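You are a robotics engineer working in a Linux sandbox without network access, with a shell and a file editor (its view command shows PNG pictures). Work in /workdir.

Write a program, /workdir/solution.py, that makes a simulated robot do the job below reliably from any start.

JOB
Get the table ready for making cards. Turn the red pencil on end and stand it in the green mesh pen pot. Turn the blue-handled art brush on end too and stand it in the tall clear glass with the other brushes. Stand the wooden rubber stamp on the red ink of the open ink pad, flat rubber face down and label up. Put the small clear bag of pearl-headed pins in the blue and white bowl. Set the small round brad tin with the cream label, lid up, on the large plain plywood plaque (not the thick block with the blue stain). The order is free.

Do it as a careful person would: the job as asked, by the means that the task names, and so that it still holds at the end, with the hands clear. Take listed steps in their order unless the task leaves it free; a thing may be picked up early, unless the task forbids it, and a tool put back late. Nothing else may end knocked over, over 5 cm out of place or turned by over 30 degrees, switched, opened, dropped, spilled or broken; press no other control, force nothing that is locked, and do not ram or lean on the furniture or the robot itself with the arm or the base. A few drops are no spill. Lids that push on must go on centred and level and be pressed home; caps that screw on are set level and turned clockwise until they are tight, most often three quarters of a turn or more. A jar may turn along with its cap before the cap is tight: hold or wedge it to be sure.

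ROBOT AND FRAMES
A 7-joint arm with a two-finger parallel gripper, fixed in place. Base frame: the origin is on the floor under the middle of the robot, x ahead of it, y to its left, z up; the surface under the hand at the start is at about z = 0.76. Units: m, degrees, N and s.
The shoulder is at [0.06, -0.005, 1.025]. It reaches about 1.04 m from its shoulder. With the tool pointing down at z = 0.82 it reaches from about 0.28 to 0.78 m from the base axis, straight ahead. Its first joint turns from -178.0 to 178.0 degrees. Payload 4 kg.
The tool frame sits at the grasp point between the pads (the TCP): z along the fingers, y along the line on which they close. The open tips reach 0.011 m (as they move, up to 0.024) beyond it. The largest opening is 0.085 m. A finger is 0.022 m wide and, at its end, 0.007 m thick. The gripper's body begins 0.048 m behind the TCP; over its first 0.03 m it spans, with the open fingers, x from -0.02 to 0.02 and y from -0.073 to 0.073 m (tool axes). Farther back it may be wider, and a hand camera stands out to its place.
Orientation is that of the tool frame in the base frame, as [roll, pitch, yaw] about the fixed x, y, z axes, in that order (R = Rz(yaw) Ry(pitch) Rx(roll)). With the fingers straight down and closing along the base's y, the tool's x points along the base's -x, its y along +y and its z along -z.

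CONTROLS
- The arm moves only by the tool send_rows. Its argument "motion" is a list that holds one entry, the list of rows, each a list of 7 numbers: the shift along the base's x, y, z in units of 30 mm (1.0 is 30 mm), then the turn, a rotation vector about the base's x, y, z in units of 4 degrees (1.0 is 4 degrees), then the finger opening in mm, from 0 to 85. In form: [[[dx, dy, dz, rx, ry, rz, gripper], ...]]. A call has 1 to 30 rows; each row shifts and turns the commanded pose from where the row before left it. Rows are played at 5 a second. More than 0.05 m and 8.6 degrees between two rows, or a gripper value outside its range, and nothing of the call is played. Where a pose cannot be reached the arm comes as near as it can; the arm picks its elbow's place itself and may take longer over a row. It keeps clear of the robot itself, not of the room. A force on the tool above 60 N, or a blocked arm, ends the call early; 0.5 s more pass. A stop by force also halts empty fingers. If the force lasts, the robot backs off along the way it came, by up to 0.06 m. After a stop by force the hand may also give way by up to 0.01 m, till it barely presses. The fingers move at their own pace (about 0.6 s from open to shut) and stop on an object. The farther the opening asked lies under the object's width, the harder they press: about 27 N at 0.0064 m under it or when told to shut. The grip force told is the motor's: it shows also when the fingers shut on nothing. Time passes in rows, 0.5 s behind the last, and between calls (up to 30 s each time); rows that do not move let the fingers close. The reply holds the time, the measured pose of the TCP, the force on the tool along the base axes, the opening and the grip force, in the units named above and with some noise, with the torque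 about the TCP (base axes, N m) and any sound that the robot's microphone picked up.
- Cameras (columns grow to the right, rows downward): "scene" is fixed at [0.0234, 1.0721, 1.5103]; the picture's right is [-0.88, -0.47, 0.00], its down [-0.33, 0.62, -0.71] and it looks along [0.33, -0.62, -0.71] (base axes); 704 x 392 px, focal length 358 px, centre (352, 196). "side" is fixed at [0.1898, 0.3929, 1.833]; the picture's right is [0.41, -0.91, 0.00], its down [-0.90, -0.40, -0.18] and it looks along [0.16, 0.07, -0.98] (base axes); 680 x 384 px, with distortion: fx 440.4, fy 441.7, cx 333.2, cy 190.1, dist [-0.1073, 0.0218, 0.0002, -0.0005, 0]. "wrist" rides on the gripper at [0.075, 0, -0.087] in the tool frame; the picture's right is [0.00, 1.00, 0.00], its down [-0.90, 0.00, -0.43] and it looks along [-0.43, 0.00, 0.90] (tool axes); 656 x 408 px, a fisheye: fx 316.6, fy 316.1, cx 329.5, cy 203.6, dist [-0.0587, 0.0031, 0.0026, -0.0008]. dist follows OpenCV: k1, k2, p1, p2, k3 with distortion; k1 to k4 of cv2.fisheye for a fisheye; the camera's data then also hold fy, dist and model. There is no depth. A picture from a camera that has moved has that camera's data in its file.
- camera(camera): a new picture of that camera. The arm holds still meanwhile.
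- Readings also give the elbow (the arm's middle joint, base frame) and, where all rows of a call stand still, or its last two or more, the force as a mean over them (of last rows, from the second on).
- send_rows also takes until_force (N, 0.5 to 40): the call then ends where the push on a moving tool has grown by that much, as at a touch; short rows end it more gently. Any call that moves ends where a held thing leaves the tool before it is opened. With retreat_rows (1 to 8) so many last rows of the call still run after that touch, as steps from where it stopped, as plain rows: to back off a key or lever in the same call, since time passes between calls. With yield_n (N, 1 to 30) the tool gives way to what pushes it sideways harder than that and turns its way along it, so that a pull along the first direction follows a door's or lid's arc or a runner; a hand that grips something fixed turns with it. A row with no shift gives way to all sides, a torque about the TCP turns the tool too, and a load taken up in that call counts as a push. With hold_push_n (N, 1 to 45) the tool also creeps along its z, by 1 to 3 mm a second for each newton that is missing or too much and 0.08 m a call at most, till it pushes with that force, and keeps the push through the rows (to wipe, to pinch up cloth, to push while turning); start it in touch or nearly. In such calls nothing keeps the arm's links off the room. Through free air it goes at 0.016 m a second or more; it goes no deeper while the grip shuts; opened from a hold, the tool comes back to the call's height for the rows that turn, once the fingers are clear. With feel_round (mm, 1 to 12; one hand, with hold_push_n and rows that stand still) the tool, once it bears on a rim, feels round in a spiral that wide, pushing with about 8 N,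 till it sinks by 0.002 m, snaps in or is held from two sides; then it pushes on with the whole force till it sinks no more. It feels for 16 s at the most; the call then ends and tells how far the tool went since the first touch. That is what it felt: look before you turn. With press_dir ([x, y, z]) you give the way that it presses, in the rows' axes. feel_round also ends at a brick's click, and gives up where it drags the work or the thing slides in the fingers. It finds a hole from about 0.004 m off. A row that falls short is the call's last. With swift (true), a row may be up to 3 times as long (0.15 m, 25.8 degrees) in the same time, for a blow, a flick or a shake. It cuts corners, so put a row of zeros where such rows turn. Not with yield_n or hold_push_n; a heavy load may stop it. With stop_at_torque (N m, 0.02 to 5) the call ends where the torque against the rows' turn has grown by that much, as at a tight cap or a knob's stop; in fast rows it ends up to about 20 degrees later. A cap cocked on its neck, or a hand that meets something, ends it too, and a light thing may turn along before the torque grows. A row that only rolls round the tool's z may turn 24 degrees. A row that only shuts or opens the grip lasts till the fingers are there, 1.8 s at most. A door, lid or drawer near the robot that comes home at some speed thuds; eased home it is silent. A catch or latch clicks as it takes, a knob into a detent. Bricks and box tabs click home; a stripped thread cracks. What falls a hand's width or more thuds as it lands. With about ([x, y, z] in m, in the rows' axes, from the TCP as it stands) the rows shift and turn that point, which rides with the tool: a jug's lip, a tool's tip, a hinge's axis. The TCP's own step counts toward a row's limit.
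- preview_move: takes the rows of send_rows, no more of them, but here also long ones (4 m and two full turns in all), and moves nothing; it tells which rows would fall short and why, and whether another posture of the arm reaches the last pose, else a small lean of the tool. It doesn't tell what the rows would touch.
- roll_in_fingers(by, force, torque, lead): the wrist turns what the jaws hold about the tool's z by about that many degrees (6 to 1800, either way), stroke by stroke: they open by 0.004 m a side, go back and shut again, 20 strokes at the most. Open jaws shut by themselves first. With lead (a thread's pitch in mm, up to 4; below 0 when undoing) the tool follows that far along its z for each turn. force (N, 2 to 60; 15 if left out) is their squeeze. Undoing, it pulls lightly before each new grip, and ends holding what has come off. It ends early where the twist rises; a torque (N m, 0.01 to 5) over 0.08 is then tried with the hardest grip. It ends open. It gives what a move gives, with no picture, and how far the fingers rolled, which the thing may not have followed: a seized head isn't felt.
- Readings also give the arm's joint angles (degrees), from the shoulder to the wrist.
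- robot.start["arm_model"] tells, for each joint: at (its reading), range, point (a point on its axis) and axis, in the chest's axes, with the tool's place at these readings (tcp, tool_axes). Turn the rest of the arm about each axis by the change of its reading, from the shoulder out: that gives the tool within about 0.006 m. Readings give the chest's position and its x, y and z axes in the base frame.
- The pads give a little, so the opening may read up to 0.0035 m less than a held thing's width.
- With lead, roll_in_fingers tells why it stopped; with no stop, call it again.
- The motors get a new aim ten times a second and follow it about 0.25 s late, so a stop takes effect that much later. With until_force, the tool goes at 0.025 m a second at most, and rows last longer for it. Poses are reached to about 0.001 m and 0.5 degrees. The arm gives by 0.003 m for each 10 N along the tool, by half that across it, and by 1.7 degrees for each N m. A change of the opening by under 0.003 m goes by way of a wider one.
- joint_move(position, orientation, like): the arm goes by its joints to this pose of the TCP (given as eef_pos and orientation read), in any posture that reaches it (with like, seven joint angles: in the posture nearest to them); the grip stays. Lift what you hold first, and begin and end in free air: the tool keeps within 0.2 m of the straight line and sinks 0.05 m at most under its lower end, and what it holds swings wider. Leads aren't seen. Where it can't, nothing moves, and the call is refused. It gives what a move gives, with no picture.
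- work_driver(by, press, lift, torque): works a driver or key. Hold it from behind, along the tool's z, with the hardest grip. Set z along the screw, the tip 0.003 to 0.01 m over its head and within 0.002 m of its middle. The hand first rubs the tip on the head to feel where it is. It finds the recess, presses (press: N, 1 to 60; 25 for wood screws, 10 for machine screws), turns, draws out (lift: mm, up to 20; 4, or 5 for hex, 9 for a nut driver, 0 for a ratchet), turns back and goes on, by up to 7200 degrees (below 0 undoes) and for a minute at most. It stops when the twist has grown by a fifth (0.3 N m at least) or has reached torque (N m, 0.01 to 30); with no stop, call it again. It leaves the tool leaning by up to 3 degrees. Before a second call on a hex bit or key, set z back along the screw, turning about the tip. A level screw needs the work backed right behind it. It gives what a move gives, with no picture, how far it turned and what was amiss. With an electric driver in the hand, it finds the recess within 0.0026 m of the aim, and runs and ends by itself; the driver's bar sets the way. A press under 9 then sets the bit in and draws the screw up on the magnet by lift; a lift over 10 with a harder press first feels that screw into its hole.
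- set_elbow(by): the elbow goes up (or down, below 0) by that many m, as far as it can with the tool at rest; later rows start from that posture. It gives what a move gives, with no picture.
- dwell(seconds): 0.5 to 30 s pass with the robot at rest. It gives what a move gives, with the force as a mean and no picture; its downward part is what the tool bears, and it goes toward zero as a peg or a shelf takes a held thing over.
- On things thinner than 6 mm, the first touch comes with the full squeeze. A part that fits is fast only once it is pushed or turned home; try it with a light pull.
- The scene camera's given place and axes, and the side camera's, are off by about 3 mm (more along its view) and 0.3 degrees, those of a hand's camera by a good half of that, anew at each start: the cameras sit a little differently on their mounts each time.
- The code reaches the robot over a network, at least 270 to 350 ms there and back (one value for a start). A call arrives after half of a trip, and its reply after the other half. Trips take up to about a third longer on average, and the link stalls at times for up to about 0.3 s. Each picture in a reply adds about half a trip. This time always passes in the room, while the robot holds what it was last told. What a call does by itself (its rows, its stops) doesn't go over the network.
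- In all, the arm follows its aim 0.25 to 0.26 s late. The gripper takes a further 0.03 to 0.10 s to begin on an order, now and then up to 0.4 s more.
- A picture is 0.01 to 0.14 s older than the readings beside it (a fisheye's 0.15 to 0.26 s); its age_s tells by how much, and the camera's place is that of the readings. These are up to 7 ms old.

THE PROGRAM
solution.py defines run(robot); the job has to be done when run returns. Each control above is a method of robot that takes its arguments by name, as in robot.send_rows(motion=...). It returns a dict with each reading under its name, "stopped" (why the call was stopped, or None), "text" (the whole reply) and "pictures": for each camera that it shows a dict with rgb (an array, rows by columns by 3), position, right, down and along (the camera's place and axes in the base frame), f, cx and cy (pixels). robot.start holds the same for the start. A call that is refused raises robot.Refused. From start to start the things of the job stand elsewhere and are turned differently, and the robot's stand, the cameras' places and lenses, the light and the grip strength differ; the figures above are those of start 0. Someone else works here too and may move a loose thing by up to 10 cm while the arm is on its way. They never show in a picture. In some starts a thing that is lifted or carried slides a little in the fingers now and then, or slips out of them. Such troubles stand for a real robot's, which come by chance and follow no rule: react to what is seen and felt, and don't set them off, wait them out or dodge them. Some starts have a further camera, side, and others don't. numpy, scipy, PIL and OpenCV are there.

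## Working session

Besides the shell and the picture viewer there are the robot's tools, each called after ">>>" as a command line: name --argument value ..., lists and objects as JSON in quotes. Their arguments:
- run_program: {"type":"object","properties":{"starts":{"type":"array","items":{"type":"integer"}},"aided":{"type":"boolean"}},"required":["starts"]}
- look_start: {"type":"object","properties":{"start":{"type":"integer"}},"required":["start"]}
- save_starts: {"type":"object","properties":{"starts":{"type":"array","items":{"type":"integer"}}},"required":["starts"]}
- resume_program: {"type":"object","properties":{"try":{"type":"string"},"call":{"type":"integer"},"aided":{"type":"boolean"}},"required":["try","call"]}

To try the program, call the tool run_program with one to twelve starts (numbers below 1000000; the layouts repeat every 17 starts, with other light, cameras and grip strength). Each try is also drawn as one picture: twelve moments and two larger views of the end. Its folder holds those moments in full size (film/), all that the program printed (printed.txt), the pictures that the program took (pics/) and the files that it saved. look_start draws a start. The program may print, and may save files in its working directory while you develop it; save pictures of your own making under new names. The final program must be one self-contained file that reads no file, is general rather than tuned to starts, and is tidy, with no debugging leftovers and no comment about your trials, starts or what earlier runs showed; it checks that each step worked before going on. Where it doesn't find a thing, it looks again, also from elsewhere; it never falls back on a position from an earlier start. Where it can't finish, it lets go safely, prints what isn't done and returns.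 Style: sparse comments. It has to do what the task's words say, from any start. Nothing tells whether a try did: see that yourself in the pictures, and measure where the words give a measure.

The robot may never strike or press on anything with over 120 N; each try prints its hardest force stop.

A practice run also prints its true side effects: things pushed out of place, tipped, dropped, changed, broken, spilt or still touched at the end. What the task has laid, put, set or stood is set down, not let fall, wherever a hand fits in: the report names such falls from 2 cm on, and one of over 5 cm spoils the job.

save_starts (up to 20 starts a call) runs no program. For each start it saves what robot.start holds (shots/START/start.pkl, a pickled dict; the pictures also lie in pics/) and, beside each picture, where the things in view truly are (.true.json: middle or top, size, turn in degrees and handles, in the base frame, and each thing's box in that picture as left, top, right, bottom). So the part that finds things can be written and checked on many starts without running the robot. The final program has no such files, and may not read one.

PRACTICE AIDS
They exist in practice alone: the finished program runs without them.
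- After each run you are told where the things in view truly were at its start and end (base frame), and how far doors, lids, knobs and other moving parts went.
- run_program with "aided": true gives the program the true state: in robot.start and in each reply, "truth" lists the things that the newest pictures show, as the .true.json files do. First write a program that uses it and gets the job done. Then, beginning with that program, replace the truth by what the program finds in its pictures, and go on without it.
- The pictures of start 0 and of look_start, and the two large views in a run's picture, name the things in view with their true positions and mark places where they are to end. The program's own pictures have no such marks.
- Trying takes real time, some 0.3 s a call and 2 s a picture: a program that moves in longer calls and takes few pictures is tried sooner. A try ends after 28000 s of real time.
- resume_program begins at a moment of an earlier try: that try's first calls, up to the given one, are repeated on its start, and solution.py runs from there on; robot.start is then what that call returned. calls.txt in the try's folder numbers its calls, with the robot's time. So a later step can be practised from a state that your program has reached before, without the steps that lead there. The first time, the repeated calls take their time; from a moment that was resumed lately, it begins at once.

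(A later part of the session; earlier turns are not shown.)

```bash
cd /workdir && ls -la . src runs && cat src/a_geometry.py src/b_view.py src/c_things.py
```

```text
.:
total 96
drwxr-xr-x  8 agent agent  4096 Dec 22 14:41 .
drwxr-xr-x 22 root  root   4096 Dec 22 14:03 ..
-rw-r--r--  1 agent agent   164 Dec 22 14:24 build_aided.sh
-rw-r--r--  1 agent agent  1102 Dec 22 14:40 layouts.py
-rw-r--r--  1 agent agent  4931 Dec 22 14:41 mock.py
-rw-r--r--  1 agent agent   629 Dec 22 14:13 mont.py
drwxr-xr-x  2 agent agent  4096 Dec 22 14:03 pics
drwxr-xr-x  8 agent agent  4096 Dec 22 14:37 runs
drwxr-xr-x 19 agent agent  4096 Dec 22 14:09 shots
-rw-r--r--  1 agent agent 41467 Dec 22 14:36 solution.py
drwxr-xr-x  2 agent agent  4096 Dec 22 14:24 src
drwxr-xr-x  3 agent agent  4096 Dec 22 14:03 start0
drwxr-xr-x  2 agent agent  4096 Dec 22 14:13 v

runs:
total 32
drwxr-xr-x 8 agent agent 4096 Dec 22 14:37 .
drwxr-xr-x 8 agent agent 4096 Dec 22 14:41 ..
drwxr-xr-x 4 agent agent 4096 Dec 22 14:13 002_start0
drwxr-xr-x 4 agent agent 4096 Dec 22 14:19 003_start3
drwxr-xr-x 4 agent agent 4096 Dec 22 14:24 004_start0
drwxr-xr-x 4 agent agent 4096 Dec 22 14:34 005_start0
drwxr-xr-x 4 agent agent 4096 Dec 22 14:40 006_start15
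drwxr-xr-x 4 agent agent 4096 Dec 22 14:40 006_start3

src:
total 68
drwxr-xr-x 2 agent agent  4096 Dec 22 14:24 .
drwxr-xr-x 8 agent agent  4096 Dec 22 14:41 ..
-rw-r--r-- 1 agent agent 14205 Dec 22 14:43 a_geometry.py
-rw-r--r-- 1 agent agent  1549 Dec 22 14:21 b_view.py
-rw-r--r-- 1 agent agent  2733 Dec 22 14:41 c_things.py
-rw-r--r-- 1 agent agent  3255 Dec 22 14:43 d_pilot.py
-rw-r--r-- 1 agent agent  5867 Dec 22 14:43 e_plan.py
-rw-r--r-- 1 agent agent 12529 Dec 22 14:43 f_job.py
-rw-r--r-- 1 agent agent  1664 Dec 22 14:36 x_probe.py
-rw-r--r-- 1 agent agent  2185 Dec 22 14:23 x_truth_eyes.py
"""Gets the table ready for making cards: stamp, tin, bag, brush and pencil go to their places.

A pose of the tool is [x, y, z, head, tilt, side]: head is the bearing of the hand camera, tilt
leans the fingers toward that bearing, side leans them across it (metres and degrees).
"""
from collections import Counter
from dataclasses import dataclass, field, replace
from functools import lru_cache
from itertools import islice, product

import cv2
import numpy as np
from scipy import ndimage, optimize
from scipy.spatial import cKDTree
from scipy.spatial.transform import Rotation

TABLE = 0.76
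UP = np.array([0.0, 0.0, 1.0])
SHOULDER = np.array([0.06, 0.0, 1.025])
CAMERA = np.array([0.075, 0.0, -0.087])
OPEN = 0.085


class Trouble(Exception):
    """A step did not work; the thing is looked for again and the step is tried anew."""


# ---------------------------------------------------------------- geometry

def wrap(angle, period=360.0):
    return (angle + period / 2) % period - period / 2


def bearing(v):
    v = np.asarray(v)
    return np.degrees(np.arctan2(v[..., 1], v[..., 0]))


def outward(p):
    return bearing(np.asarray(p)[..., :2] - SHOULDER[:2])


def level(angle):
    a = np.radians(angle)
    return np.stack([np.cos(a), np.sin(a), np.zeros_like(a)], -1)


def unit(v):
    return v / np.linalg.norm(v, axis=-1, keepdims=True)


def spin(angle):
    return Rotation.from_euler("z", angle, degrees=True).as_matrix()


def axes(pose):
    pose = np.asarray(pose, float)
    euler = np.stack([pose[..., 5] + 180, -pose[..., 4], pose[..., 3]], -1).reshape(-1, 3)
    return Rotation.from_euler("xyz", euler, degrees=True).as_matrix().reshape(pose.shape[:-1] + (3, 3))


def pose_of(position, matrix):
    roll, pitch, yaw = Rotation.from_matrix(matrix).as_euler("xyz", degrees=True)
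    return np.array([*position, yaw, -pitch, wrap(roll - 180)])


def pose_with(local, place, head, tilt, side=0.0):
    """The pose that brings the point `local` of the tool frame to `place`."""
    pose = np.array([0, 0, 0, head, tilt, side], float)
    pose[:3] = place - axes(pose) @ local
    return pose


def shifted(pose, by):
    return np.asarray(pose) + np.r_[by, 0, 0, 0]


def to_base(pose, local):
    pose = np.asarray(pose)
    return pose[..., None, :3] + local @ np.swapaxes(axes(pose), -1, -2)


def to_tool(pose, points):
    return (points - pose[:3]) @ axes(pose)


def ring(radius, z, count=None):
    count = count or max(8, int(radius * 1300))
    return radius * level(np.arange(count) * 360 / count) + z * UP


def line(a, b, step=0.005):
    return np.linspace(a, b, int(np.linalg.norm(np.subtract(b, a)) / step) + 2)


def sheet(length, width, z, step=0.005):
    x, y = np.meshgrid(line(-length / 2, length / 2, step), line(-width / 2, width / 2, step))
    return np.column_stack([x.ravel(), y.ravel(), np.full(x.size, z)])


def sampled(waypoints, step=0.04, turn=7.5):
    """Poses along straight legs between the waypoints, without the first one."""
    out = []
    for a, b in zip(waypoints[:-1], waypoints[1:]):
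        n = int(np.ceil(max(np.linalg.norm(b[:3] - a[:3]) / step, np.linalg.norm(b[3:] - a[3:]) / turn, 1e-6)))
        out += list(np.linspace(a, b, n + 1)[1:])
    return np.array(out)


# ---------------------------------------------------------------- the arm and the hand

class Arm:
    """Kinematics of the arm, for many postures at once."""

    def __init__(self, start):
        model = start["arm_model"]
        chest, chest_axes = np.array(start["chest position"]), np.array(start["chest axes"])
        self.home = np.radians(model["at"])
        self.low, self.high = np.radians(model["range"]).T
        self.points = chest + np.array(model["point"]) @ chest_axes
        self.axes = unit(np.array(model["axis"]) @ chest_axes)
        self.tcp = chest + np.array(model["tcp"]) @ chest_axes
        self.tool = Rotation.from_euler("xyz", start["orientation"], degrees=True).as_matrix()

    def forward(self, q):
        turn, shift = np.tile(np.eye(3), (len(q), 1, 1)), np.zeros((len(q), 3))
        points, directions = [], []
        for i, (point, axis) in enumerate(zip(self.points, self.axes)):
            points.append(turn @ point + shift)
            directions.append(turn @ axis)
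            turn = turn @ Rotation.from_rotvec(np.outer(q[:, i] - self.home[i], axis)).as_matrix()
            shift = points[-1] - turn @ point
        return turn @ self.tcp + shift, turn @ self.tool, np.stack(points, 1), np.stack(directions, 1)

    def guess(self, poses, flip):
        """An elbow-up posture; `flip` chooses between the two ways that the wrist can bend."""
        upper, fore, hand = 0.421, 0.314, 0.31
        goal = axes(poses)
        wrist = poses[:, :3] - hand * goal[:, :, 2] - SHOULDER
        span = np.clip(np.linalg.norm(wrist, axis=1), 0.25, upper + fore - 0.005)
        q = np.zeros((len(poses), 7))
        q[:, 0] = np.arctan2(wrist[:, 1], wrist[:, 0])
        q[:, 3] = np.arccos((span ** 2 - upper ** 2 - fore ** 2) / (2 * upper * fore))
        q[:, 1] = (np.arctan2(np.hypot(wrist[:, 0], wrist[:, 1]), wrist[:, 2])
                   - np.arctan2(fore * np.sin(q[:, 3]), upper + fore * np.cos(q[:, 3])))
        _, straight, _, directions = self.forward(q)
        roll, bend = directions[:, 4], directions[:, 5]
        basis = np.stack([np.cross(bend, roll), bend, roll], -1)
        rest = np.swapaxes(basis, 1, 2) @ goal @ np.swapaxes(straight, 1, 2) @ basis
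        sign = -1 if flip else 1
        q[:, 4] = np.arctan2(sign * rest[:, 1, 2], sign * rest[:, 0, 2])
        q[:, 5] = sign * np.arccos(np.clip(rest[:, 2, 2], -1, 1))
        q[:, 6] = np.arctan2(sign * rest[:, 2, 1], -sign * rest[:, 2, 0])
        return q

    def solve(self, poses, q, rounds=25):
        """Returns postures near q and their room to the joint limits (degrees; below 0 if unreached)."""
        goal = axes(poses)
        ease = np.radians([25, 25, 25, 20, 25, 20, 25])
        q = np.clip(q, self.low, self.high)
        for i in range(rounds + 1):
            position, matrix, points, directions = self.forward(q)
            error = np.hstack([poses[:, :3] - position,
                               0.3 * Rotation.from_matrix(goal @ np.swapaxes(matrix, 1, 2)).as_rotvec()])
            if i == rounds:
                break
            jac = np.concatenate([np.cross(directions, position[:, None] - points), 0.3 * directions], 2)
            pull = np.maximum(self.low + ease - q, 0) - np.maximum(q - self.high + ease, 0)
            pull[:, 2] -= 0.1 * q[:, 2]
            pull *= 0.4 * (i < rounds - 3)
            left = error - np.einsum("nij,ni->nj", jac, pull)
            step = pull + (jac @ np.linalg.solve(np.swapaxes(jac, 1, 2) @ jac + 3e-4 * np.eye(6), left[..., None]))[..., 0]
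            q = np.clip(q + np.clip(step, -0.3, 0.3), self.low, self.high)
        room = np.degrees(np.minimum(q - self.low, self.high - q))
        room[:, 3] = np.minimum(room[:, 3], np.degrees(q[:, 3]) - 14)
        return q, np.where(np.linalg.norm(error, axis=1) < 0.003, room.min(1), -1.0)

    def follow(self, stages, flip):
        """For each chain of poses: the postures at its two ends, and the least room along it."""
        first, room = self.solve(stages[0], self.guess(stages[0], flip))
        last = first
        for poses in stages[1:]:
            last, more = self.solve(poses, last, 12)
            room = np.minimum(room, more)
        return first, last, np.minimum(room, 25 - 0.02 * np.degrees(np.abs(first[:, 4])))

    def postures(self, stages):
        """As follow, with the wrist bent the way that leaves more room."""
        one, other = self.follow(stages, False), self.follow(stages, True)
        better = other[2] > one[2]
        return [np.where(better, b.T, a.T).T for a, b in zip(one, other)]

    def forearm(self, q):
        points = self.forward(q)[2]
        return points[:, None, 5] + np.linspace(0, 1, 8)[:, None] * (points[:, None, 3] - points[:, None, 5])


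def tip_reach(width):
    """How far the finger tips stand beyond the TCP."""
    return np.sqrt(0.0575 ** 2 - (0.037 - (OPEN - width) / 2) ** 2) - 0.033


@lru_cache(maxsize=64)
def hand_balls(width):
    """The hand as balls [x, y, z, radius] in the tool frame."""
    tip, half, shut = tip_reach(width), width / 2, 1 - width / OPEN
    knuckle = np.array([0.062 - 0.007 * shut, -0.087 + 0.024 * shut])
    joint = np.array([half + 0.0255, tip - 0.051])
    pivot = np.array([half + 0.0075, tip - 0.0445])
    pad = np.array([half + 0.0037, tip - 0.0037])
    parts = [(pad, pad - [0, 0.032], (-0.0073, 0, 0.0073), 0.0039),
             (pad + [0.006, -0.018], joint, (-0.007, 0, 0.007), 0.007),
             (joint, knuckle, (-0.007, 0.007), 0.008),
             (knuckle, (0.03, -0.083), (-0.007, 0.007), 0.009),
             (pivot, (0.013, -0.077), (-0.013, 0, 0.013), 0.007)]
    balls = [[x, s * y, z, r] for a, b, xs, r in parts for y, z in line(a, b, 1.5 * r) for x in xs for s in (-1, 1)]
    balls += [[x, y, -0.085, 0.022] for x in (-0.012, 0.012) for y in (-0.022, 0, 0.022)]
    balls += [[0, 0, -0.115, 0.043]] + [[0, 0, z, 0.048] for z in np.arange(-0.15, -0.32, -0.032)]
    balls += [[0.083, 0, -0.104, 0.03], [0.05, 0, -0.12, 0.02]]
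    balls += [[0.06, y, -0.155, 0.022] for y in (-0.03, 0, 0.03)]
    return np.array(balls)


def clearance(poses, balls, obstacles):
    """The least gap between the balls and the obstacle points at each pose, up to 0.08 m."""
    gaps = obstacles.query(to_base(poses, balls[:, :3]), distance_upper_bound=0.13)[0] - balls[:, 3]
    return np.minimum(gaps.min(-1), 0.08)


def lowest(poses, balls):
    return (to_base(poses, balls[:, :3])[..., 2] - balls[:, 3]).min(-1)


class Room:
    """Finds ways for the hand, with what it holds, between the things on the table."""

    def __init__(self, balls, obstacles):
        self.balls, self.obstacles = balls, obstacles

    def crowding(self, waypoints, least, floor):
        """How closely a way passes by things, or None if it comes nearer than `least` or under `floor`."""
        poses = sampled(waypoints, 0.025, 8.0)
        if lowest(poses, self.balls).min() < floor:
            return None
        gaps = clearance(poses, self.balls, self.obstacles)
        return np.maximum(0.06 - gaps, 0).sum() if gaps.min() >= least else None

    def gate(self, pose, height, inward):
        """The pose raised to a height and drawn toward the robot, if the way there is free."""
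        gate = shifted(pose, max(0, height - pose[2]) * UP - inward * level(outward(pose)))
        gap = clearance(pose[None], self.balls, self.obstacles)[0]
        least = min(0.025, gap - 0.002) if inward else min(0.005, gap - 0.004)
        return None if self.crowding([pose, gate], least, 0) is None else gate

    def routes(self, start, goal):
        """Free ways of straight legs, the shortest first."""
        ends = np.array([start, goal])
        turn = goal[3] - start[3]
        rounds = [0, -np.copysign(360, turn)][:1 + (abs(turn) > 20)]
        least = min(0.03, clearance(ends, self.balls, self.obstacles).min()) - 0.004
        floor = min(TABLE + 0.035, lowest(ends, self.balls).min()) - 0.004
        crowding = self.crowding(ends, least, floor)
        found = [] if crowding is None else [(len(sampled(ends)) + 40 * crowding, list(ends))]
        across = level(bearing(goal - start) + 90)
        radius = np.linalg.norm(ends[:, :2] - SHOULDER[:2], axis=1).mean()
        for lift, inward in product((0, 0.04, 0.08, 0.13, 0.19, 0.26), (0, 0.1)):
            height = max(start[2], goal[2]) + lift
            leave, arrive = self.gate(start, height, inward), self.gate(goal, height, inward)
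            if leave is None or arrive is None:
                continue
            for more, bow in product(rounds, (0, -0.1, 0.1)):
                extra = np.array([0, 0, 0, more, 0, 0])
                middle = (leave + arrive + extra) / 2
                middle[:2] = SHOULDER[:2] + ((radius - inward) * level(outward(middle)) + bow * across)[:2]
                route = [start, leave, middle, arrive + extra, goal + extra]
                crowding = self.crowding(route[1:4], 0.025, TABLE + 0.03)
                if crowding is not None:
                    found.append((len(sampled(route)) + 40 * crowding, route))
        return [route for _, route in sorted(found, key=lambda item: item[0])]

    def swings(self, arm, start, q, goal, then):
        """Free ways that change the arm's posture high over the table: where to leave, where and how to arrive."""
        def gates(pose, posture):
            poses = [self.gate(pose, height, inward) for height in (1.0, 1.08, 1.16, 1.24) for inward in (0, 0.1, 0.2)]
            poses = np.unique([p for p in poses if p is not None] + [pose], axis=0)
            postures, fits = np.tile(posture, (len(poses), 1)), True
            for part in (0.25, 0.5, 0.75, 1.0):
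                postures, room = arm.solve(pose + part * (poses - pose), postures, 10)
                fits = fits & (room > 2)
            return list(zip(poses[fits], postures[fits]))

        chains = [arm.follow([np.array([p]) for p in (goal, *then)], flip) for flip in (False, True)]
        most = max(room[0] for _, _, room in chains)
        arrivals = [gate for first, _, room in chains if room[0] >= max(0, min(most, 10)) for gate in gates(goal, first[0])]
        pairs = sorted(product(gates(start, q), arrivals), key=lambda pair: np.abs(pair[0][1] - pair[1][1]).max()
                       + 3 * np.linalg.norm(pair[0][0] - start) + 3 * np.linalg.norm(pair[1][0] - goal))
        for (leave, q_leave), (arrive, q_arrive) in pairs:
            position, matrix, _, _ = arm.forward(np.linspace(q_leave, q_arrive, 30))
            stray = cKDTree(line(leave[:3], arrive[:3])).query(position)[0].max()
            if stray > 0.17 or position[:, 2].min() < min(leave[2], arrive[2]) - 0.04:
                continue
            poses = np.array([pose_of(p, m) for p, m in zip(position, matrix)])
            if lowest(poses, self.balls).min() > TABLE + 0.14 and clearance(poses, self.balls, self.obstacles).min() > 0.06:
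                yield leave, arrive, q_arrive


# ---------------------------------------------------------------- pictures

def ramp(value, start, end):
    return np.clip((value - start) / (end - start), 0, 1).astype(np.float32)


def disc_kernel(size):
    return cv2.getStructuringElement(cv2.MORPH_ELLIPSE, (size, size))


class View:
    """A picture of the hand camera, with its geometry and its colours relative to the white table."""

    def __init__(self, picture, pose, width):
        self.pose = pose
        self.position = np.array(picture["position"], float)
        self.matrix = np.array([picture["right"], picture["down"], picture["along"]], float)
        self.focal = np.array([picture["f"], picture["fy"]])
        self.centre = np.array([picture["cx"], picture["cy"]])
        self.dist = np.array(picture["dist"], float)
        self.rgb = np.asarray(picture["rgb"], np.float32)

    def project(self, points):
        local = (points - self.position) @ self.matrix.T
        across = np.hypot(local[..., 0], local[..., 1]) + 1e-9
        angle = np.minimum(np.arctan2(across, local[..., 2]), 1.4)
        bent = angle * np.polyval([*self.dist[::-1], 1], angle ** 2)
        return (local[..., :2] * (bent / across)[..., None] * self.focal + self.centre).astype(np.float32)

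    def rays(self, pixels):
        flat = cv2.fisheye.undistortPoints(((np.array(pixels, float) - self.centre) / self.focal).reshape(-1, 1, 2),
                                           np.eye(3), self.dist)[:, 0]
        return unit(np.column_stack([flat, np.ones(len(flat))]) @ self.matrix)


# ---------------------------------------------------------------- the things

HEIGHT = {"stamp": 0.028, "pad": 0.014, "tin": 0.022, "plaque": 0.009, "bag": 0.046, "bowl": 0.06,
          "brush": 0.01, "glass": 0.15, "pencil": 0.008, "pot": 0.098}
LENGTH = {"brush": 0.225, "pencil": 0.172}
FLOOR = {"pad": 0.014, "plaque": 0.009, "bowl": 0.022, "glass": 0.013, "pot": 0.004}
PLACE = {"stamp": "pad", "tin": "plaque", "bag": "bowl", "brush": "glass", "pencil": "pot"}


def block(length, width, height):
    return np.vstack([sheet(length, width, z) for z in line(0.002, height, 0.01)])


def cup(bottom, top, height):
    return np.vstack([ring(bottom + (top - bottom) * z / height, z) for z in line(0, height, 0.007)])


def rod(name):
    return line([-LENGTH[name] / 2, 0, HEIGHT[name] / 2], [LENGTH[name] / 2, 0, HEIGHT[name] / 2])


# Surface points in each thing's own frame: the origin is under its middle, x runs along its length
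# (toward the bristles of the brush and the point of the pencil).
SHAPE = {"stamp": block(0.062, 0.032, 0.028), "pad": block(0.11, 0.072, 0.016), "plaque": block(0.12, 0.08, 0.009),
         "tin": np.vstack([cup(0.034, 0.036, 0.022), cup(0.01, 0.024, 0.022)]),
         "bag": np.vstack([block(0.062, 0.06, 0.012), block(0.062, 0.012, 0.046) + [0, 0.024, 0]]),
         "bowl": np.vstack([ring(r, 0.008 + 0.052 * (r / 0.064) ** 2.6) for r in line(0.008, 0.064, 0.002)]),
         "glass": cup(0.026, 0.032, 0.15), "pot": cup(0.038, 0.04, 0.098),
         "brush": rod("brush"), "pencil": rod("pencil")}


@dataclass
class Thing:
    name: str
    at: np.ndarray
    yaw: float = 0.0
    score: float = 1.0
    contents: np.ndarray = field(default_factory=lambda: np.zeros((0, 3)))

    def place(self, local):
        return self.at + local @ spin(self.yaw).T

    def points(self):
        return np.vstack([self.place(SHAPE[self.name]), self.at + self.contents])


@dataclass
class Hold:
    """Where a held thing's frame sits in the tool frame."""
    name: str
    at: np.ndarray
    matrix: np.ndarray
    width: float

    @classmethod
    def taking(cls, thing, pose, width):
        return cls(thing.name, to_tool(pose, thing.at), axes(pose).T @ spin(thing.yaw), width)

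    def place(self, local):
        return self.at + local @ self.matrix.T

    def balls(self):
        points = SHAPE[self.name]
        points = points[::max(1, len(points) // 60)]
        return np.column_stack([self.place(points), np.full(len(points), 0.005)])

    def pose_for(self, local, place, matrix):
        """The pose that turns the thing to `matrix` and brings its point `local` to `place`."""
        turn = matrix @ self.matrix.T
        return pose_of(place - turn @ self.place(local), turn)
```

```bash
cd /workdir && cat src/d_pilot.py src/e_plan.py src/x_truth_eyes.py build_aided.sh
```

```text
# ---------------------------------------------------------------- moving

class Pilot:
    """Moves the hand and keeps the latest readings."""

    def __init__(self, robot):
        self.robot = robot
        self.arm = Arm(robot.start)
        self.aim = OPEN
        self.note(robot.start)

    def note(self, reply):
        if "eef_pos" in reply:
            matrix = Rotation.from_euler("xyz", reply["orientation"], degrees=True).as_matrix()
            self.pose = pose_of(reply["eef_pos"], matrix)
            self.width = reply["grip_width"]
            self.force = np.array(reply["ft_force"])
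            self.q = np.radians(reply["joint angles"])
        return reply.get("stopped")

    def rows(self, poses):
        poses = np.vstack([self.pose, poses])
        matrices = axes(poses)
        turns = Rotation.from_matrix(matrices[1:] @ np.swapaxes(matrices[:-1], 1, 2)).as_rotvec(degrees=True)
        return np.column_stack([np.diff(poses[:, :3], axis=0) / 0.03, turns / 4,
                                np.full(len(turns), 1000 * self.aim)]).tolist()

    def play(self, poses, **options):
        """Follows the poses; returns why it stopped early, if it did."""
        for part in np.array_split(poses, -(-len(poses) // 30)):
            stopped = self.note(self.robot.send_rows(motion=[self.rows(part)], **options))
            if stopped:
                return stopped
            if np.linalg.norm(self.pose[:3] - part[-1, :3]) > 0.006 or np.abs(wrap(self.pose[3:] - part[-1, 3:])).max() > 3:
                raise Trouble("the arm fell short")
        return None

    def near(self, goal):
        goal = np.array(goal, float)
        goal[3] = self.pose[3] + wrap(goal[3] - self.pose[3])
        return goal

    def follow(self, poses):
        stopped = self.play(poses)
        if stopped:
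            raise Trouble(f"a move was stopped ({stopped})")

    def move(self, *goals, step=0.03, turn=6.0):
        self.follow(sampled([self.pose] + [self.near(goal) for goal in goals], step, turn))

    def feel(self, goal, force=4.0, step=0.004):
        """Moves toward the goal until something is touched, and tells whether it was."""
        return self.play(sampled([self.pose, self.near(goal)], step, 3.0), until_force=force)

    def fingers(self, width, rows=1):
        aims = np.linspace(self.width, width, rows + 1)[1:]
        self.aim = width
        self.note(self.robot.send_rows(motion=[[[0, 0, 0, 0, 0, 0, 1000 * min(w, OPEN)] for w in aims]]))

    def reaches(self, waypoints):
        poses = sampled([self.pose] + list(waypoints), 0.12, 25.0)
        try:
            return "fall short" not in self.robot.preview_move(motion=[self.rows(poses)])["text"]
        except self.robot.Refused:
            return False

    def jump(self, pose, q):
        orientation = Rotation.from_matrix(axes(pose)).as_euler("xyz", degrees=True)
        try:
            stopped = self.note(self.robot.joint_move(position=pose[:3].tolist(), orientation=orientation.tolist(),
                                                      like=np.degrees(q).tolist()))
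        except self.robot.Refused:
            return False
        if stopped:
            raise Trouble(f"a move was stopped ({stopped})")
        return True


# ---------------------------------------------------------------- choosing grips and ways to set down

GRIP_STATION = {"brush": 0.064, "pencil": 0.054}


@dataclass
class Option:
    """A chain of poses that leads from free air to a grip or a release."""
    poses: np.ndarray
    opening: float
    cost: float
    width: float = 0.0


def above(pose, back=0.045, up=0.045):
    return shifted(pose, up * UP - back * axes(pose)[:, 2])


def grip_at(point, head, tilt, width, opening, cost):
    """A grip whose lowest finger corner comes to the height of `point`, with the pads astride it."""
    t = np.radians(tilt)
    if width < 0.02:
        local = np.array([-0.011 * min(1, tilt / 20), 0, tip_reach(width)])
        rise = 0.011 * np.sin(t) * (1 - min(1, tilt / 20))
    else:
        local = np.array([-0.004 * np.sin(t), 0, tip_reach(width) - 0.009])
        rise = 0.009 * np.cos(t) + (0.011 - 0.004 * np.sin(t)) * np.sin(t)
    pose = pose_with(local, point + rise * UP, head, tilt)
    return Option(np.array([above(pose), above(pose, 0.015, 0.015), pose]), opening, cost, width)


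def grips(thing, flat=False):
    """The ways to take a thing; `flat` ones only serve to lay it down elsewhere."""
    name, at, yaw = thing.name, thing.at, thing.yaw
    tilts = (0, 8, 15, 22, 30, 38, 46)
    if name == "stamp":
        return [grip_at(at + 0.007 * UP, yaw + 90 * k, tilt, *((0.062, OPEN) if k % 2 else (0.032, 0.058)),
                        0.5 * (k % 2) + abs(tilt - 15) / 40) for k in range(4) for tilt in tilts]
    if name == "tin":
        return [grip_at(at + 0.005 * UP, outward(at) + turn, tilt, 0.071, OPEN, abs(turn) / 60 + abs(tilt - 15) / 40)
                for turn in range(-90, 91, 15) for tilt in tilts]
    if name == "bag":
        ends, slope = thing.place(np.array([[0, 0.013, 0.01], [0, 0.008, 0.003]]))
        return [grip_at(ends, yaw + 90 * k, tilt, 0.06, OPEN, abs(tilt - 15) / 40) if k % 2 else
                grip_at(slope, yaw + 90 * k, tilt, 0.043, 0.078, 3 + abs(tilt - 15) / 40)
                for k in range(4) for tilt in tilts]
    if flat:
        return [grip_at(thing.place(np.array([station, 0, 0.001])), yaw + turn, tilt, 0.008, 0.03,
                        20 * abs(station - 0.01) + tilt / 30)
                for station in (-0.035, -0.01, 0.01, 0.035) for turn in (0, 180) for tilt in (0, 20, 35)]
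    ends, best = ((1,), 55) if name == "brush" else ((1, -1), 48)
    return [grip_at(thing.place(np.array([end * GRIP_STATION[name], 0, 0.001])), yaw + 90 + 90 * end, best + more,
                    0.008, 0.03, abs(more) / 10 + 0.2 * (end > 0)) for end in ends for more in (-6, -3, 0, 4)]


def upright(ahead, lean, top):
    """A rod's frame: on end with its end `top` up, leaning by the level vector `lean` (radians)."""
    x = top * unit(UP + lean)
    y = unit(np.cross(x, level(ahead)))
    return np.column_stack([x, y, np.cross(x, y)])


def top_end(hold):
    return 1.0 if hold.matrix[0, 0] + hold.matrix[2, 0] < 0 else -1.0


def foot_of(hold):
    return np.array([-top_end(hold) * LENGTH[hold.name] / 2, 0, HEIGHT[hold.name] / 2])


def free_side(glass):
    """The level direction in which the mouth of the glass is farthest from the brushes in it."""
    standing = glass.contents[glass.contents[:, 2] > 0.13]
    if not len(standing):
        return -level(outward(glass.at))
    sides = level(np.arange(0, 360, 10.0))
    gaps = np.linalg.norm(0.018 * sides[:, None, :2] - standing[:, :2], axis=2)
    return sides[np.argmax(gaps.min(1) + 0.3 * gaps.mean(1))]


def standings(hold, holder):
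    """The ways to stand a held rod in its holder, where it ends leaning lightly toward the rim."""
    top, foot, options = top_end(hold), foot_of(hold), []
    glass = holder.name == "glass"
    free = free_side(holder)
    for turn in range(-126, 127, 12):
        ahead = outward(holder.at) + turn
        side, offset, lean = (free, 0.006, 0.09) if glass else (level(ahead), 0.009, 0.17)
        spot = holder.at + offset * side
        mouth = hold.pose_for(foot, spot + (HEIGHT[holder.name] + 0.02) * UP, upright(ahead, 0 * side, top))
        down = hold.pose_for(foot, spot + FLOOR[holder.name] * UP, upright(ahead, lean * side, top))
        entries = [0.1 * UP, *(0.05 * level(ahead + np.array([180, 90, -90])))] if glass else [0.01 * UP]
        for entry in entries:
            porch = shifted(mouth, entry)
            gate = shifted(porch, -(0.06 if glass else 0.04) * level(ahead))
            options.append(Option(np.array([gate, porch, mouth, shifted(mouth, -0.05 * UP), down]),
                                  hold.width + 0.012, abs(turn) / 120 + 3 * entry[2]))
    return options


def settings(hold, spot, yaws, cost=0.0, tips=(0,)):
    """The ways to set a held thing down level at a spot, or tipped by a few degrees about the jaws' line."""
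    options = []
    for yaw in yaws:
        for tip in tips:
            pose = hold.pose_for(np.zeros(3), spot, spin(yaw))
            pose = pose_with(hold.at, spot + abs(tip) * 0.0004 * UP, pose[3], pose[4] + tip, pose[5])
            options.append(Option(np.array([above(pose, 0.02, 0.06), above(pose, 0.003, 0.02), pose]),
                                  min(OPEN, hold.width + 0.016),
                                  cost + abs(tip) / 20 + abs(wrap(pose[3] - outward(spot))) / 120))
    return options


def placings(hold, target):
    if hold.name in LENGTH:
        return standings(hold, target)
    spot = target.at + FLOOR[target.name] * UP
    if hold.name == "stamp":
        return [option for skew in (0, -6, 6, -12, 12)
                for option in settings(hold, spot, target.yaw + skew + np.array([0, 180]), abs(skew) / 8)]
    ahead = outward(spot) - bearing(hold.matrix[0])
    return settings(hold, spot, ahead + np.arange(-75, 76, 15), tips=(0, -12, 12, 24) if hold.name == "bag" else (0,))


import json
NAMES = {"rubber stamp": "stamp", "ink pad": "pad", "round brad tin": "tin", "plywood plaque": "plaque", "bag of pearl pins": "bag",
         "cereal bowl": "bowl", "art brush": "brush", "tall glass": "glass", "pencil": "pencil", "pen pot": "pot"}
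class Eyes:
    def __init__(self, robot, pilot):
        self.robot, self.pilot, self.known, self.log, self.others = robot, pilot, {}, [], {}
        self.learn(robot.start['truth'])
    def learn(self, truth):
        for t in truth:
            n = NAMES.get(t['name'])
            if not n or (n == 'pad' and 'top' not in t): continue
            c = np.array(t.get('centre', t.get('top')))
            if n == 'brush' and t['tilt'] > 60 and c[2] > .85:
                lean = np.radians(abs(90 - t['tilt'])); d = np.sin(lean) * level(t['yaw']) + np.cos(lean) * UP
                if len(self.others) < 3: self.others.setdefault(t['tilt'], line(c - .1125 * d, c + .1125 * d) - self.known['glass'].at) if 'glass' in self.known else None
                continue
            self.known[n] = Thing(n, np.r_[c[:2], TABLE], t['yaw'])
    def look(self):
        r = self.robot.camera(camera='wrist')
        self.learn(r['truth'])
        pic = r['pictures']['wrist']
        self.log.append(dict(position=np.array(pic['position']).tolist(), pose=self.pilot.pose.tolist(), width=self.pilot.width, truth=r['truth']))
        json.dump(self.log, open('views.json', 'w'))
        return View(pic, self.pilot.pose, self.pilot.width)
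    def get(self, n):
        t = replace(self.known[n])
        if n == 'glass' and self.others: t.contents = np.vstack(list(self.others.values()))
        return t
    def find_all(self, views): return {n: self.get(n) for n in self.known}
    def update(self, things):
        for n in things: things[n] = replace(self.get(n), contents=things[n].contents)
    def locate(self, thing, views): return self.get(thing.name)
    def bare(self, thing):
        if not hasattr(self, 'x0'): self.x0 = min(self.known['pad'].at[0], self.known['glass'].at[0] + .1) - .42
        p = thing.points()
        return p[:, 0].min() > max(self.x0, .3) and p[:, 0].max() < self.x0 + .3 and p[:, 1].min() > -.15
cat src/a_geometry.py src/b_view.py src/c_things.py src/x_truth_eyes.py src/d_pilot.py src/e_plan.py src/f_job.py > solution.py; python3 -c "import solution"; date
```

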